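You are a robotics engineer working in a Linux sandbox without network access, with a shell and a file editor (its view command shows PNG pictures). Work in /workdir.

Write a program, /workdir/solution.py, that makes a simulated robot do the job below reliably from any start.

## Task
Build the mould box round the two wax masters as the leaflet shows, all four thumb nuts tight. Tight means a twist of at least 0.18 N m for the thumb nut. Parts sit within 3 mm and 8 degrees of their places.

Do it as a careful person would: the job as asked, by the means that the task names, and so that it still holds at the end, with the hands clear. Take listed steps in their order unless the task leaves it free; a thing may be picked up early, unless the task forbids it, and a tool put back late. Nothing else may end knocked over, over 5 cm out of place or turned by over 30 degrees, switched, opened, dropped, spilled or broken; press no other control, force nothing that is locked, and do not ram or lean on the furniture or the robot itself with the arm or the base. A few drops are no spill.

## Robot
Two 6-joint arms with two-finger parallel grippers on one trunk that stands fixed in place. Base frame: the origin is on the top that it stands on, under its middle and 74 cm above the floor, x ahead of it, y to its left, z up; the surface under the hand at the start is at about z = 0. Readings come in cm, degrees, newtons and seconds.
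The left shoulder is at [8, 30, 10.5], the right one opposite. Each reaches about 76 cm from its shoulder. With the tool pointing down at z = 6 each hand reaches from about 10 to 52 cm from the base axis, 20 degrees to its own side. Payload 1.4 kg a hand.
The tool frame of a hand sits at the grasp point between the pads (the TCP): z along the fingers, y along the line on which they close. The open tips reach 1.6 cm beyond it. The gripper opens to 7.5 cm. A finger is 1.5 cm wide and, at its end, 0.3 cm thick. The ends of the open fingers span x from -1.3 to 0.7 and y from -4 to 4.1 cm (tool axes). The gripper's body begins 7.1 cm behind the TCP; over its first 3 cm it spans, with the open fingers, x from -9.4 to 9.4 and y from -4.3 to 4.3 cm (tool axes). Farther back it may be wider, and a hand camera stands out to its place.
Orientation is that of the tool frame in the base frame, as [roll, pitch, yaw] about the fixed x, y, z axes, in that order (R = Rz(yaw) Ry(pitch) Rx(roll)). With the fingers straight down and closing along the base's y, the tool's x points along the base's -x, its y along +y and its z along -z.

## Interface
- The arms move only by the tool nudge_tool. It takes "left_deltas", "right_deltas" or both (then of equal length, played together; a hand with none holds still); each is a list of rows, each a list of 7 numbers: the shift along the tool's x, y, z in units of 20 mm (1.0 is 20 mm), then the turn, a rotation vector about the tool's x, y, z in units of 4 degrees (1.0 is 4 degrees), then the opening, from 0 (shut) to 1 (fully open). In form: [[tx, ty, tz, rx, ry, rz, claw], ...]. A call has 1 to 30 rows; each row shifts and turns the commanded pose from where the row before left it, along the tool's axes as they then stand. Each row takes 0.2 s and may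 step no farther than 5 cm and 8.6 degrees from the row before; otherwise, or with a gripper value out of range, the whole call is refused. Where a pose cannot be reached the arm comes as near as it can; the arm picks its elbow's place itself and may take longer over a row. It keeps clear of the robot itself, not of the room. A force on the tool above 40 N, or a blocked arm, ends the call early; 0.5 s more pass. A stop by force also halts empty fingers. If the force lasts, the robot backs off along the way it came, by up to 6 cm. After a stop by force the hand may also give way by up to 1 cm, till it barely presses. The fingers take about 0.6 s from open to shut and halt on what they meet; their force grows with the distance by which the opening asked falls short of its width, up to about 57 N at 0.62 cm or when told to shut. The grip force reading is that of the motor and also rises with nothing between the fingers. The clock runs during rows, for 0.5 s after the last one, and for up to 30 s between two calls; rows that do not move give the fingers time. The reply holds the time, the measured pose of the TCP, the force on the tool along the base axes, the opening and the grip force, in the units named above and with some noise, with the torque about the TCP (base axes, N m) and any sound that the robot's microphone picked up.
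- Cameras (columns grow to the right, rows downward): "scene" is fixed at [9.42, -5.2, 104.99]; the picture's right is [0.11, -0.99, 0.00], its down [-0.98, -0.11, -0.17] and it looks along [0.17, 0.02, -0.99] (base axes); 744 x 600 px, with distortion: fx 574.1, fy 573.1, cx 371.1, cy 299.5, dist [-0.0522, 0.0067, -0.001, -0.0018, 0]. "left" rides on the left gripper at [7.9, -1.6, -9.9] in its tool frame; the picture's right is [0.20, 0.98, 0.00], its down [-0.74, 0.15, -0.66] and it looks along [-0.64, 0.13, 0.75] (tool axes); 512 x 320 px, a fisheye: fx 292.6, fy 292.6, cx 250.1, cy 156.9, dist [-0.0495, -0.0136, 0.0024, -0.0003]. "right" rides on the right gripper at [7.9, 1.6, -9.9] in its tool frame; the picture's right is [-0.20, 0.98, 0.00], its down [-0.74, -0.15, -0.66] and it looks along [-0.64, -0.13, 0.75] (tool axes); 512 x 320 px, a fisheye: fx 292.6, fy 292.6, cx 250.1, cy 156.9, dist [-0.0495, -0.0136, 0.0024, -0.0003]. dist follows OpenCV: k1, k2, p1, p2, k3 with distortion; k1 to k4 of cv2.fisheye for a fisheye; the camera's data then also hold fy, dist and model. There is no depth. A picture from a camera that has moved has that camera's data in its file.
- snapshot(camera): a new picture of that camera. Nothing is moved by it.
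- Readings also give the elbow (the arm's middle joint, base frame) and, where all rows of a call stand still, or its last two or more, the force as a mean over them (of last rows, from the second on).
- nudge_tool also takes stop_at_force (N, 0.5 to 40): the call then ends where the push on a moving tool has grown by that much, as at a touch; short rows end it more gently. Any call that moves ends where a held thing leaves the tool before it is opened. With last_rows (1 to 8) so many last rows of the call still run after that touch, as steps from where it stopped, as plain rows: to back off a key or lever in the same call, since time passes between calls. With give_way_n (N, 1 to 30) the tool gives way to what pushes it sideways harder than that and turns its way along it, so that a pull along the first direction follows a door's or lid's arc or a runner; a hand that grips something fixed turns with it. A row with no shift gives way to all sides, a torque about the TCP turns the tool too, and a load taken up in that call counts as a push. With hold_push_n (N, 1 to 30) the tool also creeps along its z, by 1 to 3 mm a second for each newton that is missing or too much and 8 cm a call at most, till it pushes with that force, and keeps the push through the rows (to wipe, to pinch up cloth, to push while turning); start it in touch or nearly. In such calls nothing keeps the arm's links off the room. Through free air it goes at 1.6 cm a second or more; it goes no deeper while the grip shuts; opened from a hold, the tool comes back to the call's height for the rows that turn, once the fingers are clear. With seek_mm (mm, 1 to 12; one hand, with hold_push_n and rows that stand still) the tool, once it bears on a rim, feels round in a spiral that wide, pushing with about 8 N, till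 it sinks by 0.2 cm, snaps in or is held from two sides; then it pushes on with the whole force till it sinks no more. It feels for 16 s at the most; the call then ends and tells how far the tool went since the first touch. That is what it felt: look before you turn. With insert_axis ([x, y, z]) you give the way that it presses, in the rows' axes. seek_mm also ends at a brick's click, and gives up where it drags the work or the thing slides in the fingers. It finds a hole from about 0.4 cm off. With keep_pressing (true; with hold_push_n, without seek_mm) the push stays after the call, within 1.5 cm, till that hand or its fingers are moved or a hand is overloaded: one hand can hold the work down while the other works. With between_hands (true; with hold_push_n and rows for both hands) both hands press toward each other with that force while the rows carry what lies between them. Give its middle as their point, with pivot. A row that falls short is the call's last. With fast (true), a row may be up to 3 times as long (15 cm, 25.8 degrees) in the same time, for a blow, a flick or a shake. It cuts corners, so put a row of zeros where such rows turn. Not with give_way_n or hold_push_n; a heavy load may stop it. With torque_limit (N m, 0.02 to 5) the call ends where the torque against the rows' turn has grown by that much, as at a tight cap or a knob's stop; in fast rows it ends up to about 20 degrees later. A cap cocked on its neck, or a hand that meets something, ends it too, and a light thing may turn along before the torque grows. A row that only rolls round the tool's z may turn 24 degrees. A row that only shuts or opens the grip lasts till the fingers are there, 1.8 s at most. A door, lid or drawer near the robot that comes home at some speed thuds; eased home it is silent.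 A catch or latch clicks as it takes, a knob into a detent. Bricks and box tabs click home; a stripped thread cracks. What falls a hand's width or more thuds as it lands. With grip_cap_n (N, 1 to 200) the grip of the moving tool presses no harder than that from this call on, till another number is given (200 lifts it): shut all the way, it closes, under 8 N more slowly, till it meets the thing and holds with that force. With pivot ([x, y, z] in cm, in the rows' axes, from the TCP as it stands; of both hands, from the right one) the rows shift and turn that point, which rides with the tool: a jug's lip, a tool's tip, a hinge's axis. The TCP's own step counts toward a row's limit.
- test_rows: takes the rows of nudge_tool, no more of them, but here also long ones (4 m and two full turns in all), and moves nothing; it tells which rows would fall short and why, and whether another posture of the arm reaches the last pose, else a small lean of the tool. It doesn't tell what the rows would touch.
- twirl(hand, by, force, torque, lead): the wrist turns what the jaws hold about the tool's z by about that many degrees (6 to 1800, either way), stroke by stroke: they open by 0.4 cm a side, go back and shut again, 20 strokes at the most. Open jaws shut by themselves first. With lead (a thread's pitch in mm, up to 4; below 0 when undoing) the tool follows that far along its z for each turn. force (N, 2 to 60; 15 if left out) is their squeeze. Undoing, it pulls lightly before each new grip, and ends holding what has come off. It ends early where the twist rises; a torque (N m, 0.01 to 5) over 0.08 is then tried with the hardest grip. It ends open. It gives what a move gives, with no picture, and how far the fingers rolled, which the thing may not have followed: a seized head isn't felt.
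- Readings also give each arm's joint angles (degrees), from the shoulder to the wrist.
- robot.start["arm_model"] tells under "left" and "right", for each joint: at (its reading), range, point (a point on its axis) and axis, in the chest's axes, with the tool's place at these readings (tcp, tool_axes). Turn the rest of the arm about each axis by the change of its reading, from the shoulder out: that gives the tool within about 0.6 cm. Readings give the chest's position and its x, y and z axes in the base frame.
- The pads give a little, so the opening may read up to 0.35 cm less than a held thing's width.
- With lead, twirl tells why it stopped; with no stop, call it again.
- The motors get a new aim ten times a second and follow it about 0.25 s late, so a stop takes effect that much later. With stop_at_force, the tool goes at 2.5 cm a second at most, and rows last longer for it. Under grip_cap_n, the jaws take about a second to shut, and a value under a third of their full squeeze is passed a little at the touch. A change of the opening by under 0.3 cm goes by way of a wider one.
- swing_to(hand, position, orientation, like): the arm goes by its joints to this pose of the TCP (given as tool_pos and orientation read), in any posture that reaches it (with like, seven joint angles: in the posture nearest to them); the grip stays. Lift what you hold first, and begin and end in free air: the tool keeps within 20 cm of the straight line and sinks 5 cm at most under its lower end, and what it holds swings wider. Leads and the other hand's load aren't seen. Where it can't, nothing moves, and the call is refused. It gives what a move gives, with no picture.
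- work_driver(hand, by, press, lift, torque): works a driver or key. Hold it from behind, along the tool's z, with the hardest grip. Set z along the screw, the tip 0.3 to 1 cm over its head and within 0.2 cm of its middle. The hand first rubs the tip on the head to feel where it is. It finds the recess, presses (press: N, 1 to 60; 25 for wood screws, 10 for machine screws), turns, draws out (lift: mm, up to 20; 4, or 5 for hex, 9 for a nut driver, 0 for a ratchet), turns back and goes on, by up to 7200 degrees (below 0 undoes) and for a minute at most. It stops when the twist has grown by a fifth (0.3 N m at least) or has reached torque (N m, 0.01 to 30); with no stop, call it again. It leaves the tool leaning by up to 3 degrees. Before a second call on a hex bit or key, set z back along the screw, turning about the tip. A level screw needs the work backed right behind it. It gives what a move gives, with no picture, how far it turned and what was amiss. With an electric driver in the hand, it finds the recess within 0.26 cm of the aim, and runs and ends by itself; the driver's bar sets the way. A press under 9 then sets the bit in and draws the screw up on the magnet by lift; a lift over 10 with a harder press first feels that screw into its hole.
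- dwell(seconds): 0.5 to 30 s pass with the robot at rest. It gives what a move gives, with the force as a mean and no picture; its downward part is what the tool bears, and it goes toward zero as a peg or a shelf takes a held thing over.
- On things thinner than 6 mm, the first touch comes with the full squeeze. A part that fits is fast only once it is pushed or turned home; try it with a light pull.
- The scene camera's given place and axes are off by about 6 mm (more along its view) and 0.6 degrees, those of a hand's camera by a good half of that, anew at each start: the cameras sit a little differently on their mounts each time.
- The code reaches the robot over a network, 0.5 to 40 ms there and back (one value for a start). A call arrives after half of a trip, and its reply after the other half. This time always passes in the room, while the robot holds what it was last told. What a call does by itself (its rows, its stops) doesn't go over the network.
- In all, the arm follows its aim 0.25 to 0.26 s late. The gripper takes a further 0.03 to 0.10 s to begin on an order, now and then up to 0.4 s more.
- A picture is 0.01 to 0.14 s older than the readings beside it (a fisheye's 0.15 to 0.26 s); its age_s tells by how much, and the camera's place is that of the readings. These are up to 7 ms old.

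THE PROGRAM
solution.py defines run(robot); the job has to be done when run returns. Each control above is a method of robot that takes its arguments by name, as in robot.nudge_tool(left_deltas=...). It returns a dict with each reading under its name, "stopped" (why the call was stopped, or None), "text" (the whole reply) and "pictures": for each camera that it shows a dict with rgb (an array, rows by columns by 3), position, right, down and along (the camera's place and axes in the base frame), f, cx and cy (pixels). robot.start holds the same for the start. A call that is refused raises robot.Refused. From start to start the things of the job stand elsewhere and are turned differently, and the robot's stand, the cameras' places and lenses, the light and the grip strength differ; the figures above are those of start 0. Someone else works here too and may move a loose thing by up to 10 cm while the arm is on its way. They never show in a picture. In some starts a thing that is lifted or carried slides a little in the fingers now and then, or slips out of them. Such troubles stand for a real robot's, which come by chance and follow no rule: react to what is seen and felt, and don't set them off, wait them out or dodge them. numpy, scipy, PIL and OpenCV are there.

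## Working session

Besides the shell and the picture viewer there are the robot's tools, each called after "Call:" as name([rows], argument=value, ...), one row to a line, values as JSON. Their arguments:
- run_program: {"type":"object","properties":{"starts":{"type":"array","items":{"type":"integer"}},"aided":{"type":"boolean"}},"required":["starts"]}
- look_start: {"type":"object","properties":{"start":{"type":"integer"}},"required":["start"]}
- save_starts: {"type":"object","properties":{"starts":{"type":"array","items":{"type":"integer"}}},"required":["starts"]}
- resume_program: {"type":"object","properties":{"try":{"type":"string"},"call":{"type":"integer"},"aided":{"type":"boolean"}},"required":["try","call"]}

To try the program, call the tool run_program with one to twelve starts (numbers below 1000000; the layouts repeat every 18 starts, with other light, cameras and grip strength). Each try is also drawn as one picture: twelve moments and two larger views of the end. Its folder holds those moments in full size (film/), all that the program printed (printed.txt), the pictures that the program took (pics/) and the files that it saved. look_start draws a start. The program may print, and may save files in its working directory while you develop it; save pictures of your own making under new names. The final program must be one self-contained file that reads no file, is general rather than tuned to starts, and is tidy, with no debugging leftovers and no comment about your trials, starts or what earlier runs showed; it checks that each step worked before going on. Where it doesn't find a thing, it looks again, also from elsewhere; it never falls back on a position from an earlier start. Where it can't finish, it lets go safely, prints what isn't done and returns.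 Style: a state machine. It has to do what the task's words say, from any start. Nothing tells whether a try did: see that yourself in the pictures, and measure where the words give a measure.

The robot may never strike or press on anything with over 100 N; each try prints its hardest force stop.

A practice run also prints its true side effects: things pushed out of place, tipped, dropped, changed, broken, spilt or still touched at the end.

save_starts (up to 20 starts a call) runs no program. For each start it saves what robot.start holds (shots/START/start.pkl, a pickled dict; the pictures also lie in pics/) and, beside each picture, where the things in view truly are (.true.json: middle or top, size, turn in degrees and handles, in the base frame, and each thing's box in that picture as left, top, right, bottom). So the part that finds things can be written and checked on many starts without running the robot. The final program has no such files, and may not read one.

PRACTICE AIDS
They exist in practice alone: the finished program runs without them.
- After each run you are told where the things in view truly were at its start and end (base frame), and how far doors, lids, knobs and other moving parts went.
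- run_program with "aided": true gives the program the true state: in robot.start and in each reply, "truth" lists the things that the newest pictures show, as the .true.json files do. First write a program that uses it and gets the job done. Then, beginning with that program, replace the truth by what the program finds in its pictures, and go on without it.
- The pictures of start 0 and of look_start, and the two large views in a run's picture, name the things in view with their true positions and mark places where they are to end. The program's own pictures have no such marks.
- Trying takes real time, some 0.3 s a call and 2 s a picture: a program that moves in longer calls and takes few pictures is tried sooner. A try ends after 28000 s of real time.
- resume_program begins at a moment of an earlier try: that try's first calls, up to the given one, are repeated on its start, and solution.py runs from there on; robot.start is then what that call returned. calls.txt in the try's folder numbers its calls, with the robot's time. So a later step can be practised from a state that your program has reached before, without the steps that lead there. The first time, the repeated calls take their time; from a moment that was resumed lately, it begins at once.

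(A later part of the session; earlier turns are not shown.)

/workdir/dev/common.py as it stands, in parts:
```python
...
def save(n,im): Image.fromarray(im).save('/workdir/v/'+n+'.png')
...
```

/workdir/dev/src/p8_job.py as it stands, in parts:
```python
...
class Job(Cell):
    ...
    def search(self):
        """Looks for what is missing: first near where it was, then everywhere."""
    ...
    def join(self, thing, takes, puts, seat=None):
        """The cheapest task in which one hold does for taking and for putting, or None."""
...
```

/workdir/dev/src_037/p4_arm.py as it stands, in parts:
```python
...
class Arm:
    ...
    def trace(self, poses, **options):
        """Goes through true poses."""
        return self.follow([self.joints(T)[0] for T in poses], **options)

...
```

View /workdir/runs/037_start118/film.png

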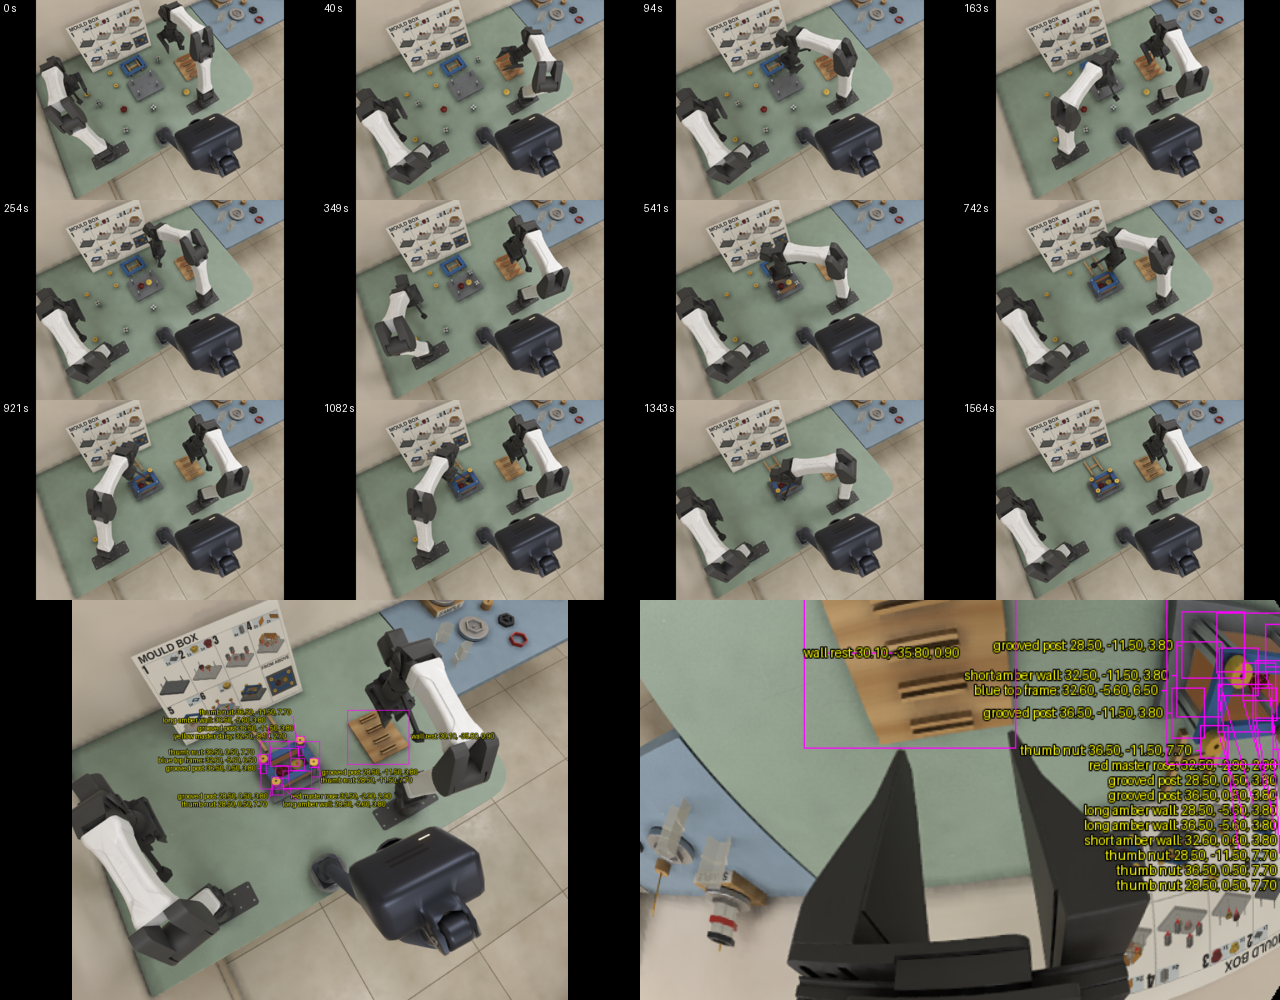

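```bash
cd /workdir/runs; ls 037_start118/pics | tail -4; python3 - <<'E'
import glob,cv2,numpy as np,re
ims=[]
for s in (112,113,114,115,118,120,121,122,124,126):
    f=sorted(glob.glob('037_start%d/film/11_*'%s))[0]; im=cv2.imread(f); h,w=im.shape[:2]
    hsv=cv2.cvtColor(im,cv2.COLOR_BGR2HSV); m=((hsv[...,0]>100)&(hsv[...,0]<115)&(hsv[...,1]>130)&(hsv[...,2]>60)).astype(np.uint8)
    m=cv2.morphologyEx(m,cv2.MORPH_CLOSE,np.ones((15,15))); n,l,st,c=cv2.connectedComponentsWithStats(m); k=1+st[1:,4].argmax(); x,y=c[k].astype(int)
    p=np.pad(im,((60,60),(60,60),(0,0)))[y+10:y+110,x+10:x+110]; p=cv2.resize(p,(300,300),interpolation=cv2.INTER_CUBIC); cv2.putText(p,str(s),(5,22),0,.7,(0,0,255),2); ims.append(p)
cv2.imwrite('/workdir/v/ends.png',np.vstack([np.hstack(ims[:5]),np.hstack(ims[5:])]))
for s in (101,105,107,109):
    seqs=[];cur=[]
    for l in open('033_start%d/trace.txt'%s):
        m=re.search(r'tighten (\d+) (-?[\d.]+)',l)
        if m: cur.append(float(m[2]))
        elif '==' in l and cur: seqs.append(cur); cur=[]
    print(s,' | '.join(' '.join('%.2f'%v for v in q[-4:]) for q in seqs))
E
grep -c "leant" 033_start{101,105,107,109}/trace.txt
```

```text
840_right.json
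840_right.png
853_right.json
853_right.png
101 0.17 0.25 0.29 0.35 | 0.23 0.22 0.32 0.36 | 0.26 0.28 0.33 0.40 | 0.17 0.26 0.28 0.35 | 0.33 0.37 | 0.31 0.40 | 0.20 0.36
105 0.20 0.26 0.33 0.35 | 0.27 0.31 0.27 0.42 | 0.16 0.19 0.24 0.35 | 0.26 0.20 0.32 0.35 | 0.29 0.19 0.31 0.39 | 0.32 0.41 | 0.37
107 0.21 0.23 0.31 0.33 | 0.26 0.25 0.32 0.42 | 0.29 0.25 0.32 0.35 | -0.04 0.00 0.00 0.00 | 0.29 0.17 0.30 0.38 | 0.34 | 0.32 0.39 | 0.33
109 0.16 0.20 0.29 0.35 | 0.27 0.32 0.30 0.41 | 0.16 0.19 0.26 0.35 | 0.12 0.22 0.25 0.35 | 0.24 0.42 | 0.20 0.29 0.41 | 0.29 0.38
033_start101/trace.txt:0
033_start105/trace.txt:0
033_start107/trace.txt:0
033_start109/trace.txt:0
```

View /workdir/v/ends.png

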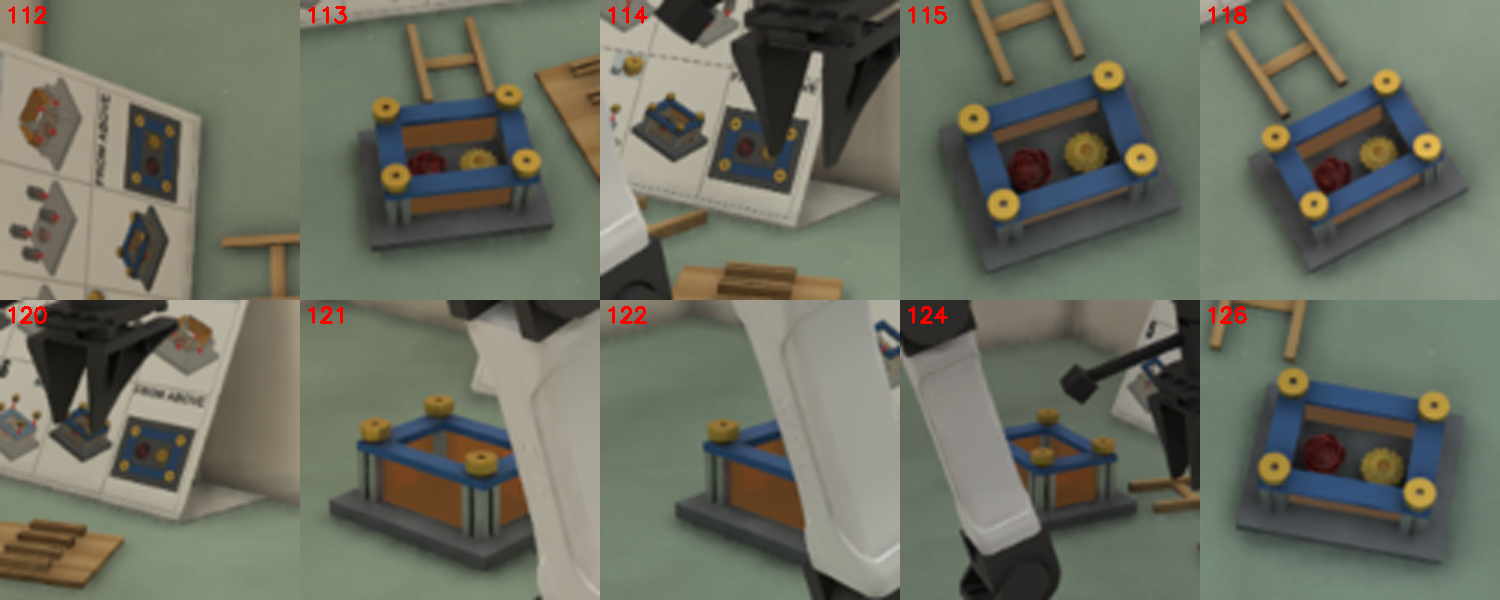

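```bash
cd /workdir; cmp solution.py dev/sol_037.py && echo same; wc -l solution.py; ls; grep -n "open(\|pickle\|imread\|imwrite\|truth" solution.py | head
```

```text
same
2397 solution.py
dev
pics
runs
shots
solution.py
start0
v
```

Call:
run_program(starts=[116,117,119,123,125,127,128,129])

```text
start 116: the program ran to its end; ended at 1528 s after 821 calls; force stops 0; side effects: none; picture: runs/038_start116/film.png
truly, at the start (base frame, cm): red master rose middle [25.1, -18.3, 1.3], turned -160.0 degrees; yellow master daisy middle [15.1, -25.4, 1.1], turned -67.0 degrees; grooved post middle [31.0, 7.5, 2.3], turned 107.0 degrees; grooved post middle [33.5, 42.8, 2.3], turned 19.0 degrees; grooved post middle [17.6, 8.2, 2.3], turned 58.0 degrees; grooved post middle [47.8, 8.5, 2.3], turned 163.0 degrees; long amber wall middle [48.8, -28.9, 3.0], turned -98.0 degrees; long amber wall middle [44.6, -28.3, 3.0], turned -98.0 degrees; short amber wall middle [40.5, -27.7, 3.0], turned -98.0 degrees; short amber wall middle [36.3, -27.1, 3.0], turned -98.0 degrees; blue top frame middle [47.9, -8.5, 1.6], turned -100.0 degrees; thumb nut middle [21.9, 28.3, 0.8], turned -37.0 degrees; thumb nut middle [28.6, 32.9, 0.8], turned 141.0 degrees; thumb nut middle [38.2, 19.6, 0.8], turned -82.0 degrees; thumb nut middle [48.3, 21.0, 0.8], turned -83.0 degrees; wall rest middle [42.5, -28.0, 0.9], turned -98.0 degrees
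truly, at the end (base frame, cm): red master rose middle [32.5, -2.9, 2.9], turned 179.0 degrees; yellow master daisy middle [32.5, -8.1, 2.7], turned -68.0 degrees; grooved post middle [36.5, -11.5, 3.8], turned 91.0 degrees; grooved post middle [28.5, 0.5, 3.8], turned -90.0 degrees; grooved post middle [28.4, -11.5, 3.8], turned 0.0 degrees; grooved post middle [36.5, 0.5, 3.8], turned 180.0 degrees; long amber wall middle [28.5, -5.5, 3.8], turned 90.0 degrees; long amber wall middle [36.5, -5.5, 3.8], turned -90.0 degrees; short amber wall middle [32.6, 0.5, 3.8], turned -180.0 degrees; short amber wall middle [32.5, -11.5, 3.8], turned 180.0 degrees; blue top frame middle [32.5, -5.4, 6.5], turned -90.0 degrees; thumb nut middle [36.5, 0.5, 7.7], turned -111.0 degrees; thumb nut middle [28.5, 0.5, 7.7], turned 146.0 degrees; thumb nut middle [36.5, -11.5, 7.7], turned -64.0 degrees; thumb nut middle [28.5, -11.5, 7.7], turned -105.0 degrees; wall rest middle [42.5, -27.9, 0.9], turned -98.0 degrees
approach: the daisy lies otherwise than planned
The mould box is built and its nuts are tight.

start 117: the program ran to its end; ended at 1525 s after 810 calls; force stops 0; side effects: none; picture: runs/038_start117/film.png
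truly, at the start (base frame, cm): red master rose middle [20.2, -9.1, 1.3], turned 71.0 degrees; yellow master daisy middle [50.8, -18.8, 1.1], turned -9.0 degrees; grooved post middle [41.9, 18.7, 2.3], turned 88.0 degrees; grooved post middle [47.9, 22.3, 2.3], turned -134.0 degrees; grooved post middle [19.3, 14.2, 2.3], turned -121.0 degrees; grooved post middle [42.1, 41.5, 2.3], turned 74.0 degrees; long amber wall middle [32.2, -27.1, 3.0], turned -114.0 degrees; long amber wall middle [28.4, -25.4, 3.0], turned -114.0 degrees; short amber wall middle [24.6, -23.6, 3.0], turned -114.0 degrees; blue top frame middle [49.0, 4.3, 1.6], turned -106.0 degrees; thumb nut middle [9.2, 14.8, 0.8], turned -99.0 degrees; thumb nut middle [33.1, 20.6, 0.8], turned 132.0 degrees; thumb nut middle [15.3, 33.3, 0.8], turned 74.0 degrees; thumb nut middle [53.0, 39.0, 0.8], turned 3.0 degrees; wall rest middle [26.5, -24.5, 0.9], turned -114.0 degrees; mould box plate middle [32.5, 4.5, 4.1], turned -90.0 degrees
truly, at the end (base frame, cm): red master rose middle [32.5, 7.1, 2.9], turned 97.0 degrees; yellow master daisy middle [32.5, 1.9, 2.7], turned 33.0 degrees; grooved post middle [28.5, 10.5, 3.8], turned 90.0 degrees; grooved post middle [36.5, 10.5, 3.8], turned -90.0 degrees; grooved post middle [36.5, -1.5, 3.8], turned -90.0 degrees; grooved post middle [28.5, -1.5, 3.8], turned 0.0 degrees; long amber wall middle [36.5, 4.6, 3.8], turned -90.0 degrees; long amber wall middle [28.5, 4.6, 3.8], turned -90.0 degrees; short amber wall middle [32.5, -1.5, 3.8], turned -180.0 degrees; short amber wall middle [32.6, 10.5, 3.8], turned -1.0 degrees; blue top frame middle [32.6, 4.5, 6.5], turned -90.0 degrees; thumb nut middle [36.5, 10.5, 7.7], turned -97.0 degrees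; thumb nut middle [28.5, 10.5, 7.7], turned 158.0 degrees; thumb nut middle [36.5, -1.5, 7.7], turned -107.0 degrees; thumb nut middle [28.5, -1.5, 7.7], turned -21.0 degrees; wall rest middle [26.1, -24.4, 0.9], turned -115.0 degrees
The mould box is built and its nuts are tight.

start 119: the program ran to its end; ended at 1461 s after 756 calls; force stops 0; side effects: none; picture: runs/038_start119/film.png
truly, at the start (base frame, cm): red master rose middle [36.3, 7.3, 1.3], turned -101.0 degrees; yellow master daisy middle [18.3, -24.4, 1.1], turned -120.0 degrees; grooved post middle [9.7, 14.2, 2.3], turned 44.0 degrees; grooved post middle [30.1, 33.3, 2.3], turned 91.0 degrees; grooved post middle [43.0, 2.2, 2.3], turned 119.0 degrees; grooved post middle [29.2, 18.2, 2.3], turned -12.0 degrees; long amber wall middle [39.8, -30.6, 3.0], turned -78.0 degrees; long amber wall middle [35.7, -31.5, 3.0], turned -78.0 degrees; short amber wall middle [31.6, -32.3, 3.0], turned -78.0 degrees; short amber wall middle [27.4, -33.2, 3.0], turned -78.0 degrees; blue top frame middle [43.0, -12.3, 1.6], turned -92.0 degrees; thumb nut middle [40.2, 23.1, 0.8], turned -171.0 degrees; thumb nut middle [31.3, 26.9, 0.8], turned -16.0 degrees; thumb nut middle [13.8, 6.6, 0.8], turned 24.0 degrees; wall rest middle [33.6, -31.9, 0.9], turned -78.0 degrees; frame rest middle [43.0, -12.3, 0.6], turned -92.0 degrees
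truly, at the end (base frame, cm): red master rose middle [27.5, -7.9, 2.9], turned -135.0 degrees; yellow master daisy middle [27.5, -13.1, 2.7], turned -42.0 degrees; grooved post middle [31.5, -4.5, 3.8], turned 90.0 degrees; grooved post middle [23.5, -4.5, 3.8], turned 0.0 degrees; grooved post middle [23.5, -16.5, 3.8], turned -179.0 degrees; grooved post middle [31.5, -16.5, 3.8], turned -92.0 degrees; long amber wall middle [23.5, -10.4, 3.8], turned 90.0 degrees; long amber wall middle [31.5, -10.5, 3.8], turned 90.0 degrees; short amber wall middle [27.5, -16.4, 3.8], turned 0.0 degrees; short amber wall middle [27.6, -4.5, 3.8], turned 0.0 degrees; blue top frame middle [27.5, -10.4, 6.5], turned -90.0 degrees; thumb nut middle [31.5, -4.5, 7.7], turned 176.0 degrees; thumb nut middle [23.5, -4.5, 7.7], turned -16.0 degrees; thumb nut middle [31.5, -16.5, 7.7], turned -170.0 degrees; thumb nut middle [23.5, -16.5, 7.7], turned 62.0 degrees; wall rest middle [33.6, -31.9, 0.9], turned -78.0 degrees
The mould box is built and its nuts are tight.

start 123: the program ran to its end; ended at 1436 s after 724 calls; force stops 0; side effects: none; picture: runs/038_start123/film.png
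truly, at the start (base frame, cm): red master rose middle [14.8, -2.7, 1.3], turned 107.0 degrees; yellow master daisy middle [29.1, 14.7, 1.1], turned -159.0 degrees; grooved post middle [32.4, -12.8, 2.3], turned -105.0 degrees; grooved post middle [39.4, 29.0, 2.3], turned -25.0 degrees; grooved post middle [47.1, 16.4, 2.3], turned -72.0 degrees; long amber wall middle [56.2, -25.9, 3.0], turned -96.0 degrees; long amber wall middle [52.0, -25.5, 3.0], turned -96.0 degrees; short amber wall middle [47.8, -25.0, 3.0], turned -96.0 degrees; short amber wall middle [43.7, -24.6, 3.0], turned -96.0 degrees; blue top frame middle [49.0, -0.5, 1.6], turned -106.0 degrees; thumb nut middle [29.9, 20.4, 0.8], turned 41.0 degrees; thumb nut middle [35.5, 12.2, 0.8], turned -154.0 degrees; thumb nut middle [51.4, 38.3, 0.8], turned -131.0 degrees; thumb nut middle [36.3, 35.0, 0.8], turned -42.0 degrees; wall rest middle [49.9, -25.3, 0.9], turned -96.0 degrees; mould box plate middle [32.5, -0.5, 4.1], turned -90.0 degrees
truly, at the end (base frame, cm): red master rose middle [32.5, 2.1, 2.9], turned 145.0 degrees; yellow master daisy middle [32.5, -3.1, 2.7], turned -163.0 degrees; grooved post middle [36.5, -6.5, 3.8], turned -91.0 degrees; grooved post middle [28.5, 5.5, 3.8], turned -91.0 degrees; grooved post middle [36.5, 5.5, 3.8], turned -90.0 degrees; grooved post middle [28.5, -6.5, 3.8], turned 180.0 degrees; long amber wall middle [36.6, -0.4, 3.8], turned -90.0 degrees; long amber wall middle [28.5, -0.5, 3.8], turned -90.0 degrees; short amber wall middle [32.5, 5.5, 3.8], turned -180.0 degrees; short amber wall middle [32.5, -6.5, 3.8], turned 179.0 degrees; blue top frame middle [32.5, -0.5, 6.5], turned -90.0 degrees; thumb nut middle [36.5, -6.5, 7.7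], turned 66.0 degrees; thumb nut middle [28.5, -6.5, 7.7], turned 161.0 degrees; thumb nut middle [36.5, 5.5, 7.7], turned -128.0 degrees; thumb nut middle [28.5, 5.5, 7.7], turned -10.0 degrees; wall rest middle [49.9, -25.2, 0.9], turned -96.0 degrees
The mould box is built and its nuts are tight.

start 125: the program ran to its end; ended at 1949 s after 1230 calls; force stops 0; side effects: none; picture: runs/038_start125/film.png
truly, at the start (base frame, cm): red master rose middle [26.7, -19.6, 1.3], turned -40.0 degrees; yellow master daisy middle [14.0, -23.1, 1.1], turned 167.0 degrees; grooved post middle [42.2, -21.1, 2.3], turned -113.0 degrees; grooved post middle [30.8, 9.2, 2.3], turned -180.0 degrees; grooved post middle [20.6, 5.7, 2.3], turned -99.0 degrees; grooved post middle [15.4, 9.8, 2.3], turned -71.0 degrees; long amber wall middle [41.3, -34.4, 3.0], turned -91.0 degrees; long amber wall middle [37.1, -34.4, 3.0], turned -91.0 degrees; short amber wall middle [32.9, -34.3, 3.0], turned -91.0 degrees; short amber wall middle [28.7, -34.3, 3.0], turned -91.0 degrees; blue top frame middle [48.3, -6.8, 1.6], turned -92.0 degrees; thumb nut middle [23.9, 29.5, 0.8], turned 87.0 degrees; thumb nut middle [36.4, 34.2, 0.8], turned -21.0 degrees; thumb nut middle [38.3, 9.2, 0.8], turned -147.0 degrees; thumb nut middle [28.9, 24.7, 0.8], turned -5.0 degrees; wall rest middle [35.0, -34.4, 0.9], turned -91.0 degrees
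truly, at the end (base frame, cm): red master rose middle [32.5, -2.9, 2.9], turned 11.0 degrees; yellow master daisy middle [32.5, -8.1, 2.7], turned 139.0 degrees; grooved post middle [36.5, -11.5, 3.8], turned -89.0 degrees; grooved post middle [36.5, 0.5, 3.8], turned 91.0 degrees; grooved post middle [28.5, -11.5, 3.8], turned 180.0 degrees; grooved post middle [28.5, 0.5, 3.8], turned -92.0 degrees; long amber wall middle [28.5, -5.5, 3.8], turned 90.0 degrees; long amber wall middle [36.5, -5.5, 3.8], turned 90.0 degrees; short amber wall middle [32.6, 0.4, 3.8], turned 0.0 degrees; short amber wall middle [32.5, -11.5, 3.8], turned 0.0 degrees; blue top frame middle [32.5, -5.5, 6.5], turned -90.0 degrees; thumb nut middle [28.5, 0.5, 7.7], turned 71.0 degrees; thumb nut middle [28.5, -11.5, 7.7], turned -64.0 degrees; thumb nut middle [36.5, -11.5, 7.7], turned -93.0 degrees; thumb nut middle [36.5, 0.5, 7.7], turned 8.0 degrees; wall rest middle [35.1, -34.4, 0.9], turned -91.0 degrees
grip: the rose is not between the fingers
approach: the rose is not where it was
tilt_in: the short wall does not go in
tilt_in: the short wall does not go in
tilt_in: the short wall does not go in
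tilt_in: the short wall does not go in
The mould box is built and its nuts are tight.

start 127: the program ran to its end; ended at 1455 s after 763 calls; force stops 0; side effects: none; picture: runs/038_start127/film.png
truly, at the start (base frame, cm): red master rose middle [16.5, -25.2, 1.3], turned -134.0 degrees; yellow master daisy middle [10.3, -7.2, 1.1], turned -100.0 degrees; grooved post middle [48.8, -1.4, 2.3], turned 37.0 degrees; grooved post middle [19.3, 17.1, 2.3], turned 15.0 degrees; grooved post middle [44.1, -3.2, 2.3], turned -175.0 degrees; grooved post middle [8.2, 5.5, 2.3], turned 21.0 degrees; long amber wall middle [34.9, -47.3, 3.0], turned -114.0 degrees; long amber wall middle [31.1, -45.6, 3.0], turned -114.0 degrees; short amber wall middle [27.2, -43.9, 3.0], turned -114.0 degrees; short amber wall middle [23.4, -42.2, 3.0], turned -114.0 degrees; blue top frame middle [47.6, -20.5, 1.6], turned -89.0 degrees; thumb nut middle [17.1, -9.6, 0.8], turned 104.0 degrees; thumb nut middle [52.8, 14.7, 0.8], turned 5.0 degrees; thumb nut middle [32.3, 3.5, 0.8], turned -101.0 degrees; thumb nut middle [31.6, 16.2, 0.8], turned 116.0 degrees; wall rest middle [29.2, -44.7, 0.9], turned -114.0 degrees
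truly, at the end (base frame, cm): red master rose middle [32.5, -12.9, 2.9], turned -72.0 degrees; yellow master daisy middle [32.5, -18.1, 2.7], turned -140.0 degrees; grooved post middle [28.5, -9.5, 3.8], turned 0.0 degrees; grooved post middle [36.5, -21.5, 3.8], turned -89.0 degrees; grooved post middle [36.5, -9.5, 3.8], turned -180.0 degrees; grooved post middle [28.4, -21.5, 3.8], turned -91.0 degrees; long amber wall middle [28.5, -15.4, 3.8], turned 90.0 degrees; long amber wall middle [36.5, -15.4, 3.8], turned 89.0 degrees; short amber wall middle [32.4, -21.5, 3.8], turned 0.0 degrees; short amber wall middle [32.5, -9.5, 3.8], turned 0.0 degrees; blue top frame middle [32.5, -15.6, 6.5], turned -90.0 degrees; thumb nut middle [36.5, -21.5, 7.7], turned 145.0 degrees; thumb nut middle [28.5, -9.5, 7.7], turned -6.0 degrees; thumb nut middle [28.5, -21.5, 7.7], turned -11.0 degrees; thumb nut middle [36.5, -9.5, 7.7], turned 133.0 degrees; wall rest middle [28.9, -44.6, 0.9], turned -114.0 degrees
The mould box is built and its nuts are tight.

start 128: the program ran to its end; ended at 1502 s after 807 calls; force stops 0; side effects: none; picture: runs/038_start128/film.png
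truly, at the start (base frame, cm): red master rose middle [53.5, 24.1, 1.3], turned -155.0 degrees; grooved post middle [43.2, 8.7, 2.3], turned 77.0 degrees; grooved post middle [26.3, 18.6, 2.3], turned 122.0 degrees; grooved post middle [31.3, 3.0, 2.3], turned -156.0 degrees; grooved post middle [41.5, 17.4, 2.3], turned 164.0 degrees; long amber wall middle [40.1, -46.4, 3.0], turned -129.0 degrees; long amber wall middle [36.8, -43.7, 3.0], turned -129.0 degrees; short amber wall middle [33.6, -41.1, 3.0], turned -129.0 degrees; short amber wall middle [30.3, -38.5, 3.0], turned -129.0 degrees; blue top frame middle [48.5, -9.9, 1.6], turned -97.0 degrees; thumb nut middle [34.3, 10.6, 0.8], turned -167.0 degrees; thumb nut middle [35.8, 24.1, 0.8], turned -53.0 degrees; thumb nut middle [50.1, 12.4, 0.8], turned -44.0 degrees; thumb nut middle [20.3, 12.5, 0.8], turned -171.0 degrees; wall rest middle [35.2, -42.4, 0.9], turned -129.0 degrees; mould box plate middle [32.5, -15.5, 4.1], turned -90.0 degrees
truly, at the end (base frame, cm): red master rose middle [32.5, -12.9, 2.9], turned 154.0 degrees; yellow master daisy middle [32.4, -18.1, 2.7], turned -138.0 degrees; grooved post middle [36.5, -9.5, 3.8], turned 0.0 degrees; grooved post middle [36.5, -21.5, 3.8], turned 89.0 degrees; grooved post middle [28.5, -21.5, 3.8], turned -180.0 degrees; grooved post middle [28.5, -9.4, 3.8], turned 90.0 degrees; long amber wall middle [36.5, -15.4, 3.8], turned -90.0 degrees; long amber wall middle [28.5, -15.4, 3.8], turned -90.0 degrees; short amber wall middle [32.5, -21.5, 3.8], turned 180.0 degrees; short amber wall middle [32.5, -9.4, 3.8], turned 180.0 degrees; blue top frame middle [32.5, -15.4, 6.5], turned -90.0 degrees; thumb nut middle [36.5, -21.5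, 7.7], turned -37.0 degrees; thumb nut middle [28.5, -9.5, 7.7], turned -75.0 degrees; thumb nut middle [36.5, -9.5, 7.7], turned -14.0 degrees; thumb nut middle [28.5, -21.5, 7.7], turned -161.0 degrees; wall rest middle [35.2, -42.4, 0.9], turned -129.0 degrees
The mould box is built and its nuts are tight.

start 129: the program ran to its end; ended at 1418 s after 720 calls; force stops 0; side effects: none; picture: runs/038_start129/film.png
truly, at the start (base frame, cm): red master rose middle [45.6, 15.6, 1.3], turned 119.0 degrees; yellow master daisy middle [36.6, 18.6, 1.1], turned -69.0 degrees; grooved post middle [36.3, 42.6, 2.3], turned 152.0 degrees; grooved post middle [31.0, 18.6, 2.3], turned 6.0 degrees; grooved post middle [43.9, 26.9, 2.3], turned -115.0 degrees; long amber wall middle [35.0, -16.1, 3.0], turned -97.0 degrees; long amber wall middle [30.8, -15.5, 3.0], turned -97.0 degrees; short amber wall middle [26.7, -15.0, 3.0], turned -97.0 degrees; short amber wall middle [22.5, -14.5, 3.0], turned -97.0 degrees; blue top frame middle [48.7, 1.6, 1.6], turned -103.0 degrees; thumb nut middle [36.3, 27.0, 0.8], turned -117.0 degrees; thumb nut middle [17.9, 44.9, 0.8], turned -87.0 degrees; thumb nut middle [59.3, 37.5, 0.8], turned -85.0 degrees; thumb nut middle [46.9, 21.8, 0.8], turned -155.0 degrees; wall rest middle [28.8, -15.3, 0.9], turned -97.0 degrees; mould box plate middle [32.5, 4.5, 4.1], turned -90.0 degrees
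truly, at the end (base frame, cm): red master rose middle [32.5, 7.1, 2.9], turned 100.0 degrees; yellow master daisy middle [32.4, 1.9, 2.7], turned -87.0 degrees; grooved post middle [36.5, 10.5, 3.8], turned 90.0 degrees; grooved post middle [28.5, -1.5, 3.8], turned 0.0 degrees; grooved post middle [28.5, 10.5, 3.8], turned 0.0 degrees; grooved post middle [36.5, -1.5, 3.8], turned 180.0 degrees; long amber wall middle [36.6, 4.5, 3.8], turned -90.0 degrees; long amber wall middle [28.5, 4.5, 3.8], turned -90.0 degrees; short amber wall middle [32.6, -1.6, 3.8], turned -180.0 degrees; short amber wall middle [32.6, 10.5, 3.8], turned 0.0 degrees; blue top frame middle [32.4, 4.5, 6.5], turned -90.0 degrees; thumb nut middle [36.5, 10.5, 7.7], turned -67.0 degrees; thumb nut middle [28.5, 10.5, 7.7], turned -140.0 degrees; thumb nut middle [36.5, -1.5, 7.7], turned -109.0 degrees; thumb nut middle [28.5, -1.5, 7.7], turned -135.0 degrees; wall rest middle [28.5, -15.3, 0.9], turned -98.0 degrees
The mould box is built and its nuts are tight.
```

View /workdir/runs/038_start125/film.png

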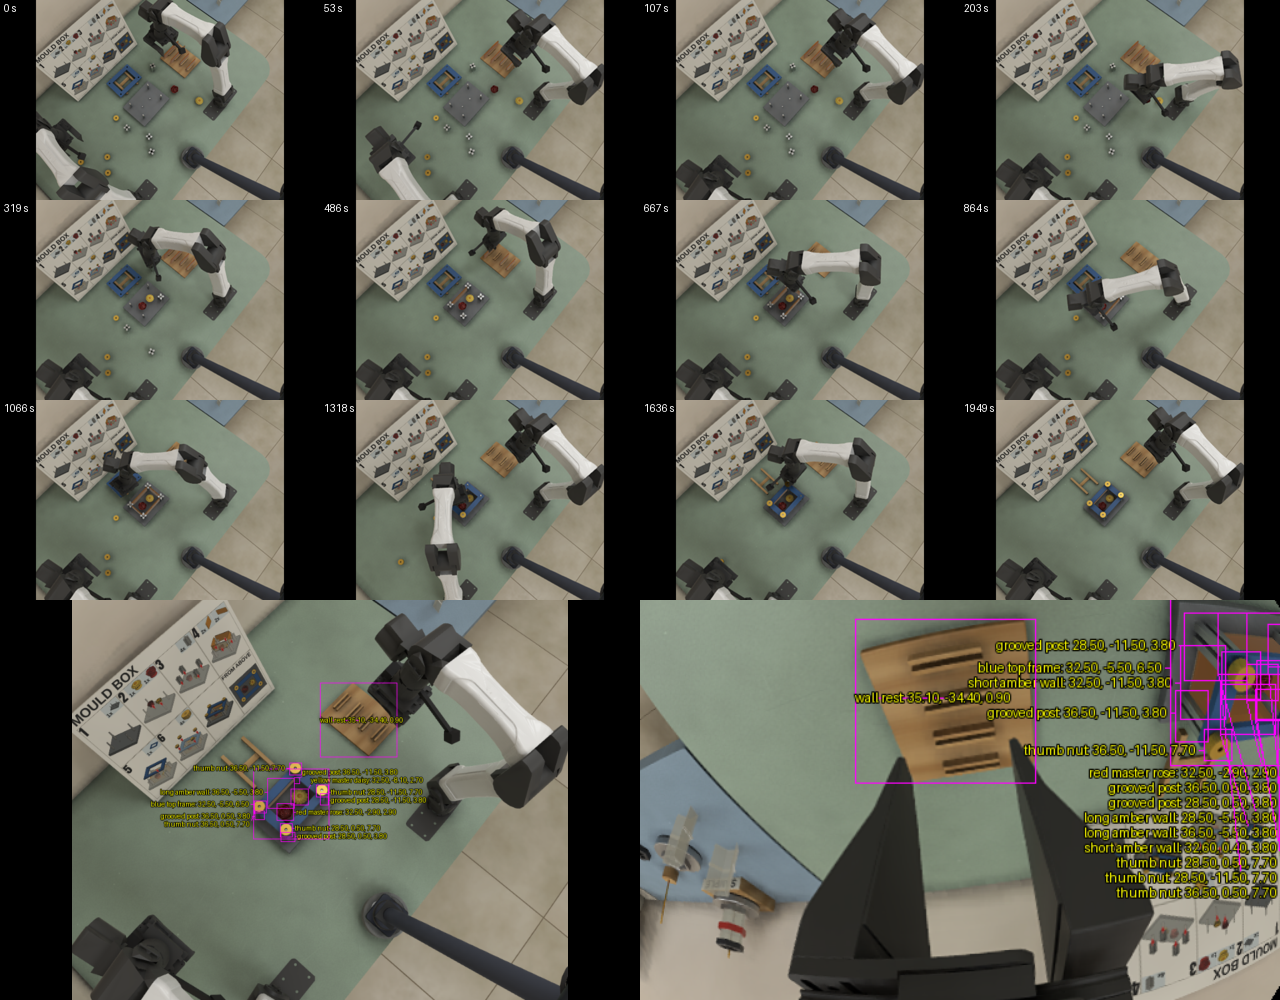

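```bash
cd /workdir; ls runs/038_start125 runs/038_start125/film; python3 - <<'E'
from PIL import Image
import glob
for d in sorted(glob.glob('runs/03[78]_start*')):
    print(d, Image.open(d+'/film.png').size)
E
```

```text
runs/038_start125:
calls.txt
film
film.png
pics
printed.txt
solution.py

runs/038_start125/film:
00_0s.png
01_53s.png
02_107s.png
03_203s.png
04_319s.png
05_486s.png
06_667s.png
07_864s.png
08_1066s.png
09_1318s.png
10_1636s.png
11_1949s.png
runs/037_start112 (1280, 1000)
runs/037_start113 (1280, 1000)
runs/037_start114 (1280, 1000)
runs/037_start115 (1280, 1000)
runs/037_start118 (1280, 1000)
runs/037_start120 (1280, 1000)
runs/037_start121 (1280, 1000)
runs/037_start122 (1280, 1000)
runs/037_start124 (1280, 1000)
runs/037_start126 (1280, 1000)
runs/038_start116 (1280, 1000)
runs/038_start117 (1280, 1000)
runs/038_start119 (1280, 1000)
runs/038_start123 (1280, 1000)
runs/038_start125 (1280, 1000)
runs/038_start127 (1280, 1000)
runs/038_start128 (1280, 1000)
runs/038_start129 (1280, 1000)
```

```bash
cd /workdir; python3 - <<'E'
from PIL import Image, ImageDraw
import glob
ds=sorted(glob.glob('runs/03[78]_start*'))
for k,part in enumerate((ds[:9],ds[9:])):
    W,H=560,452
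    S=Image.new('RGB',(3*W,3*H))
    for i,d in enumerate(part):
        f=sorted(glob.glob(d+'/film/*.png'))[-1]
        im=Image.open(f).convert('RGB').resize((W,H),Image.LANCZOS)
        ImageDraw.Draw(im).text((5,5),d[-3:],fill=(255,0,0))
        S.paste(im,((i%3)*W,(i//3)*H))
    S.save(f'v/ends_all{k}.png')
E
cmp solution.py runs/038_start125/solution.py && cmp solution.py runs/037_start112/solution.py && echo identical
```

```text
identical
```

View /workdir/v/ends_all0.png

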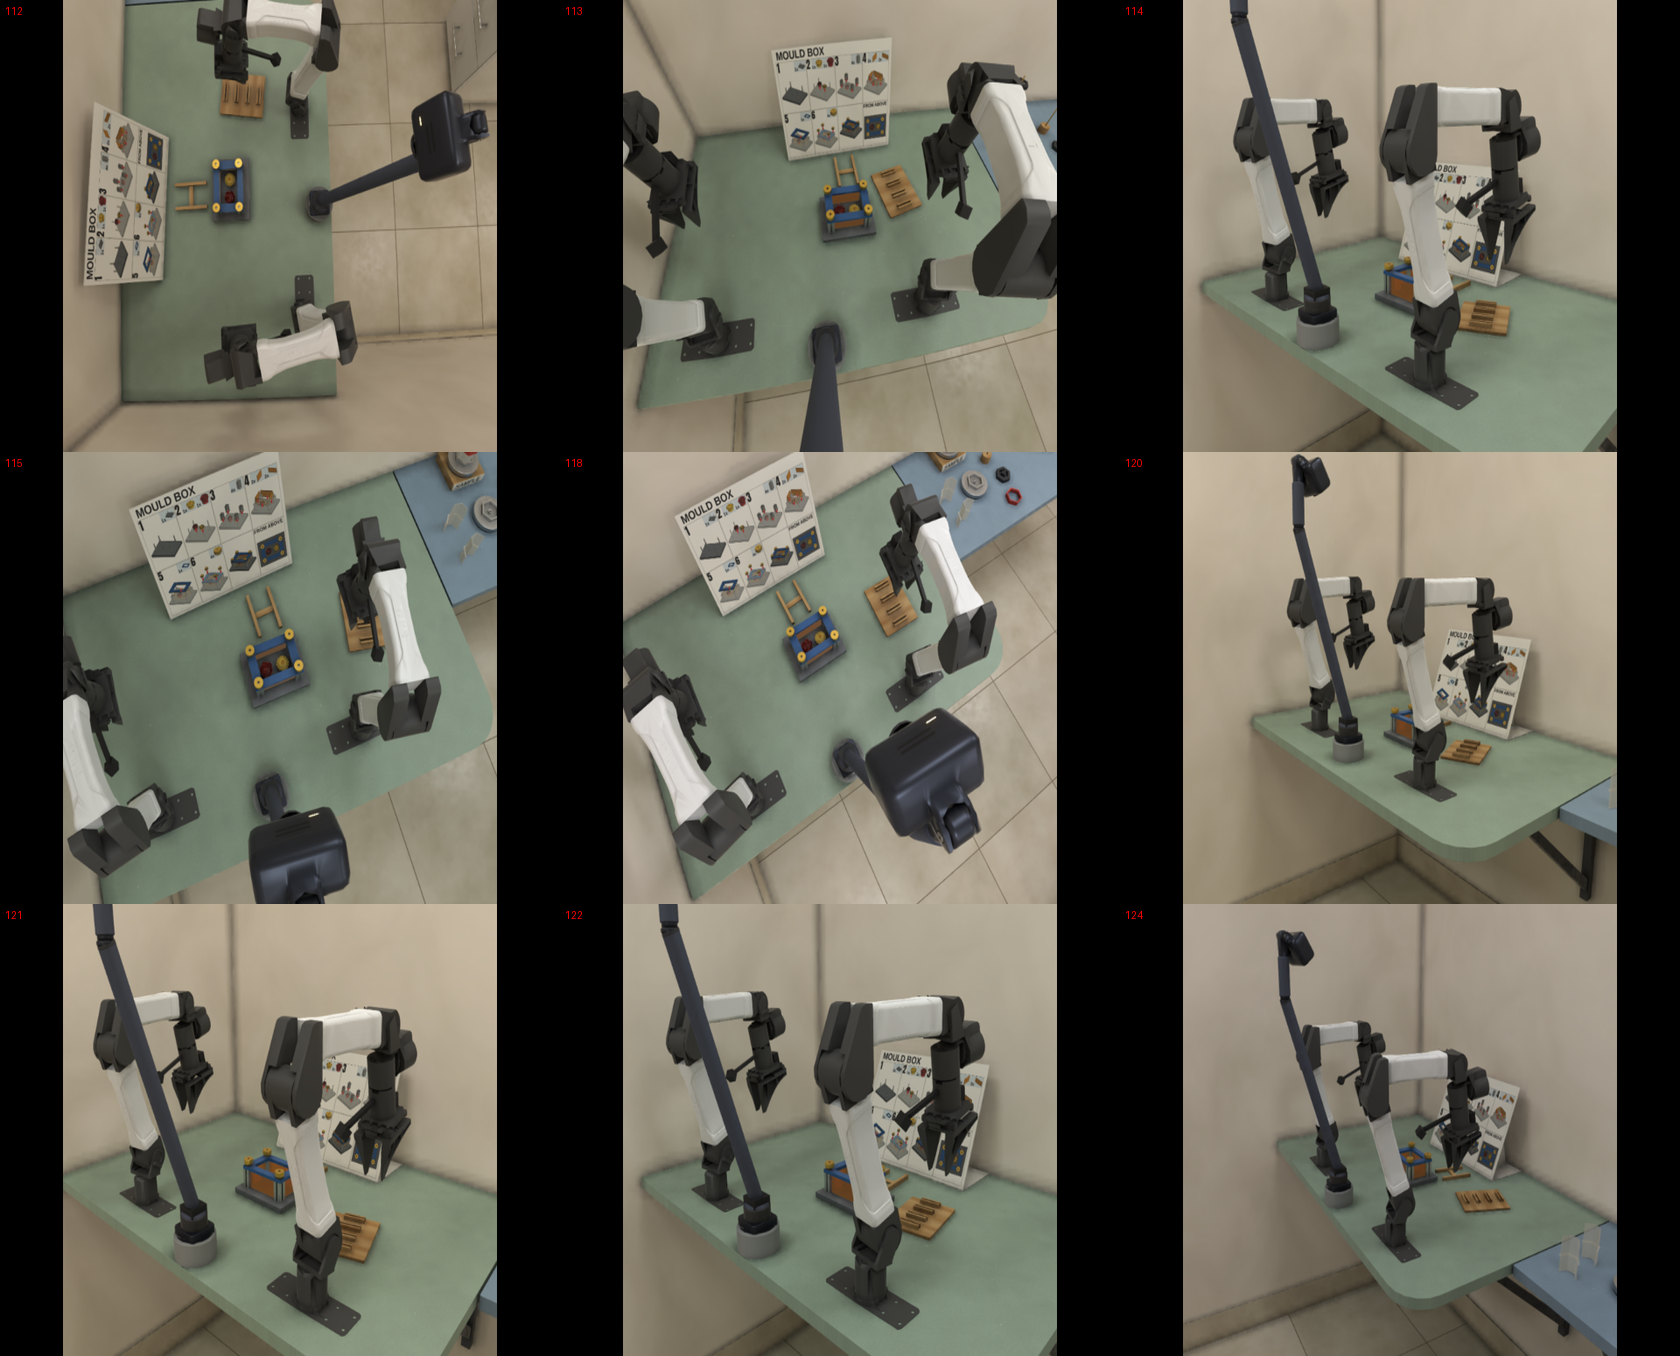

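View /workdir/v/ends_all1.png

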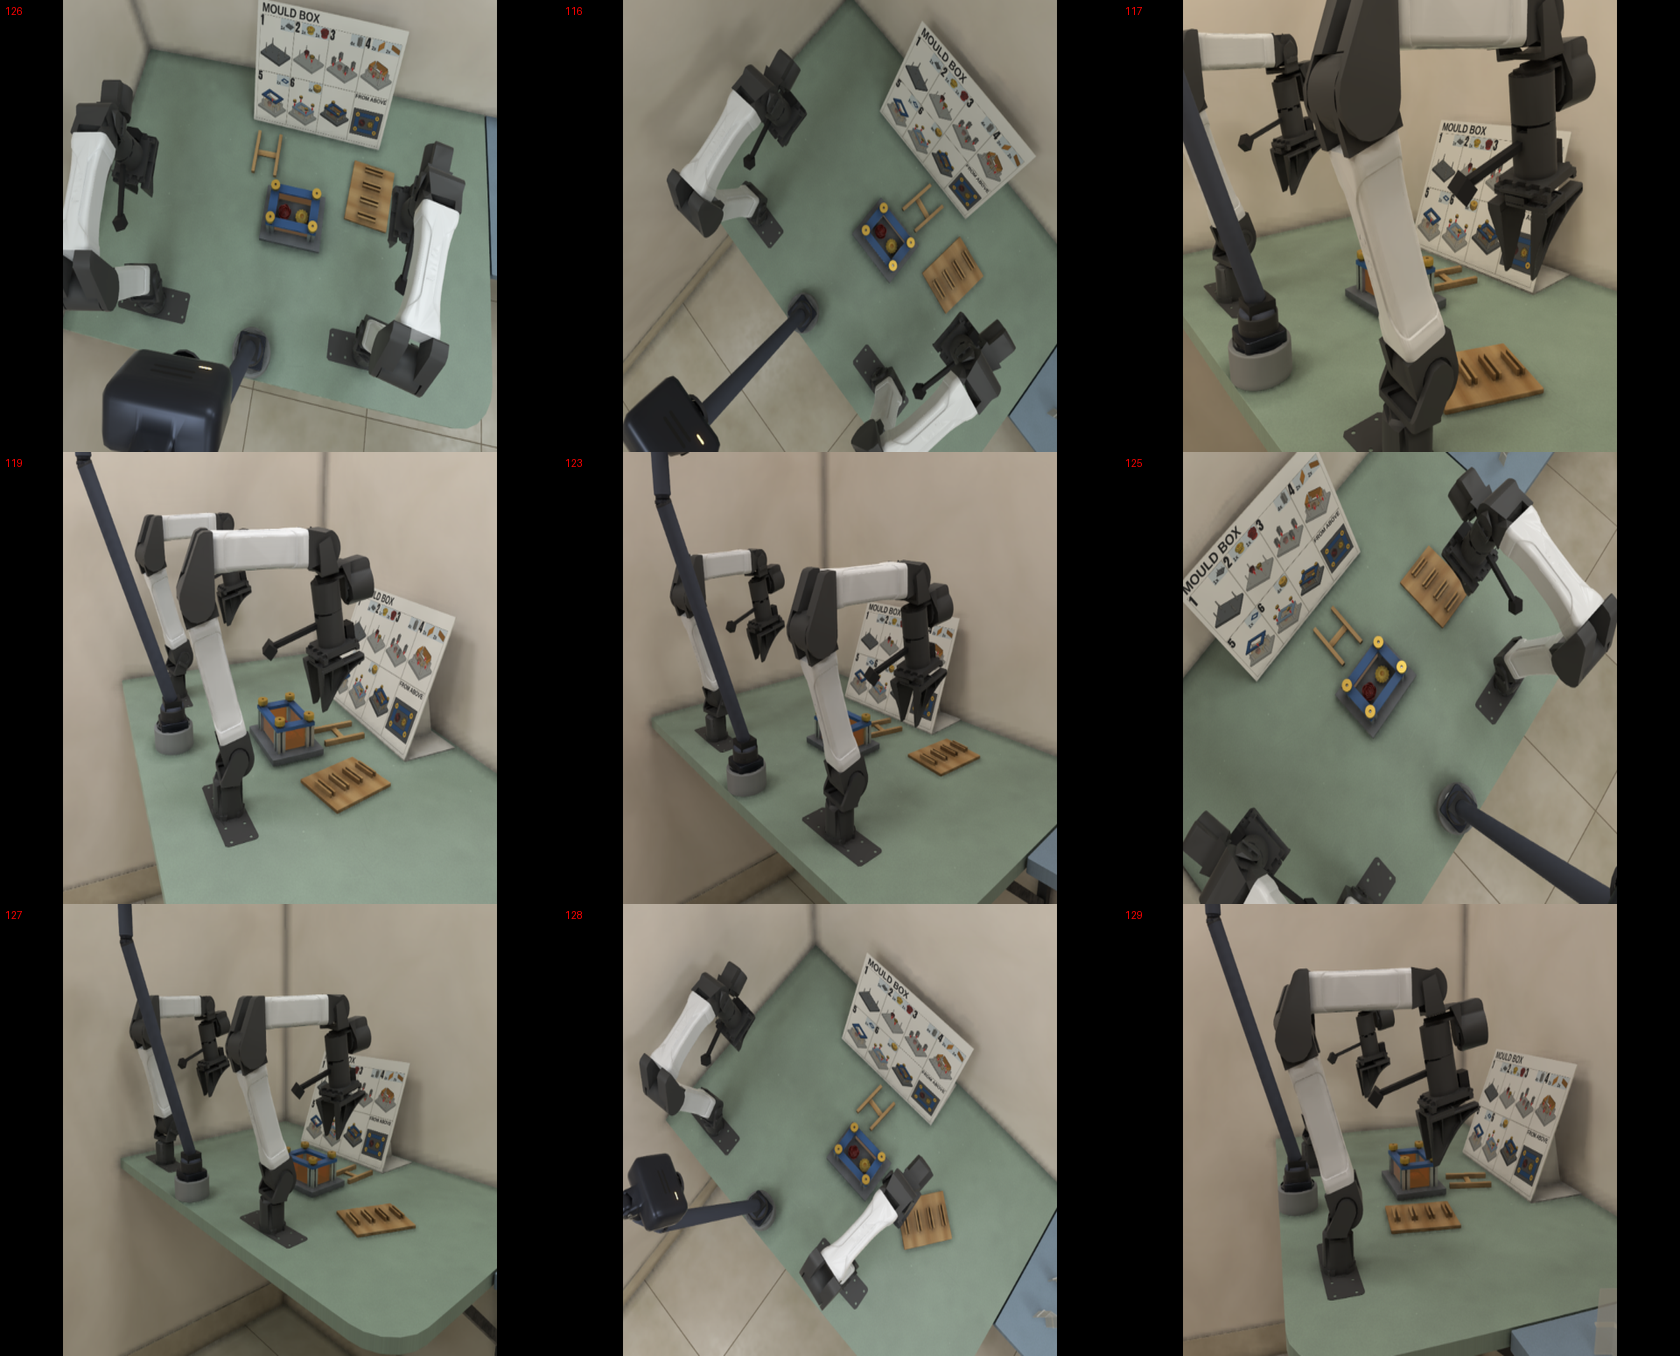

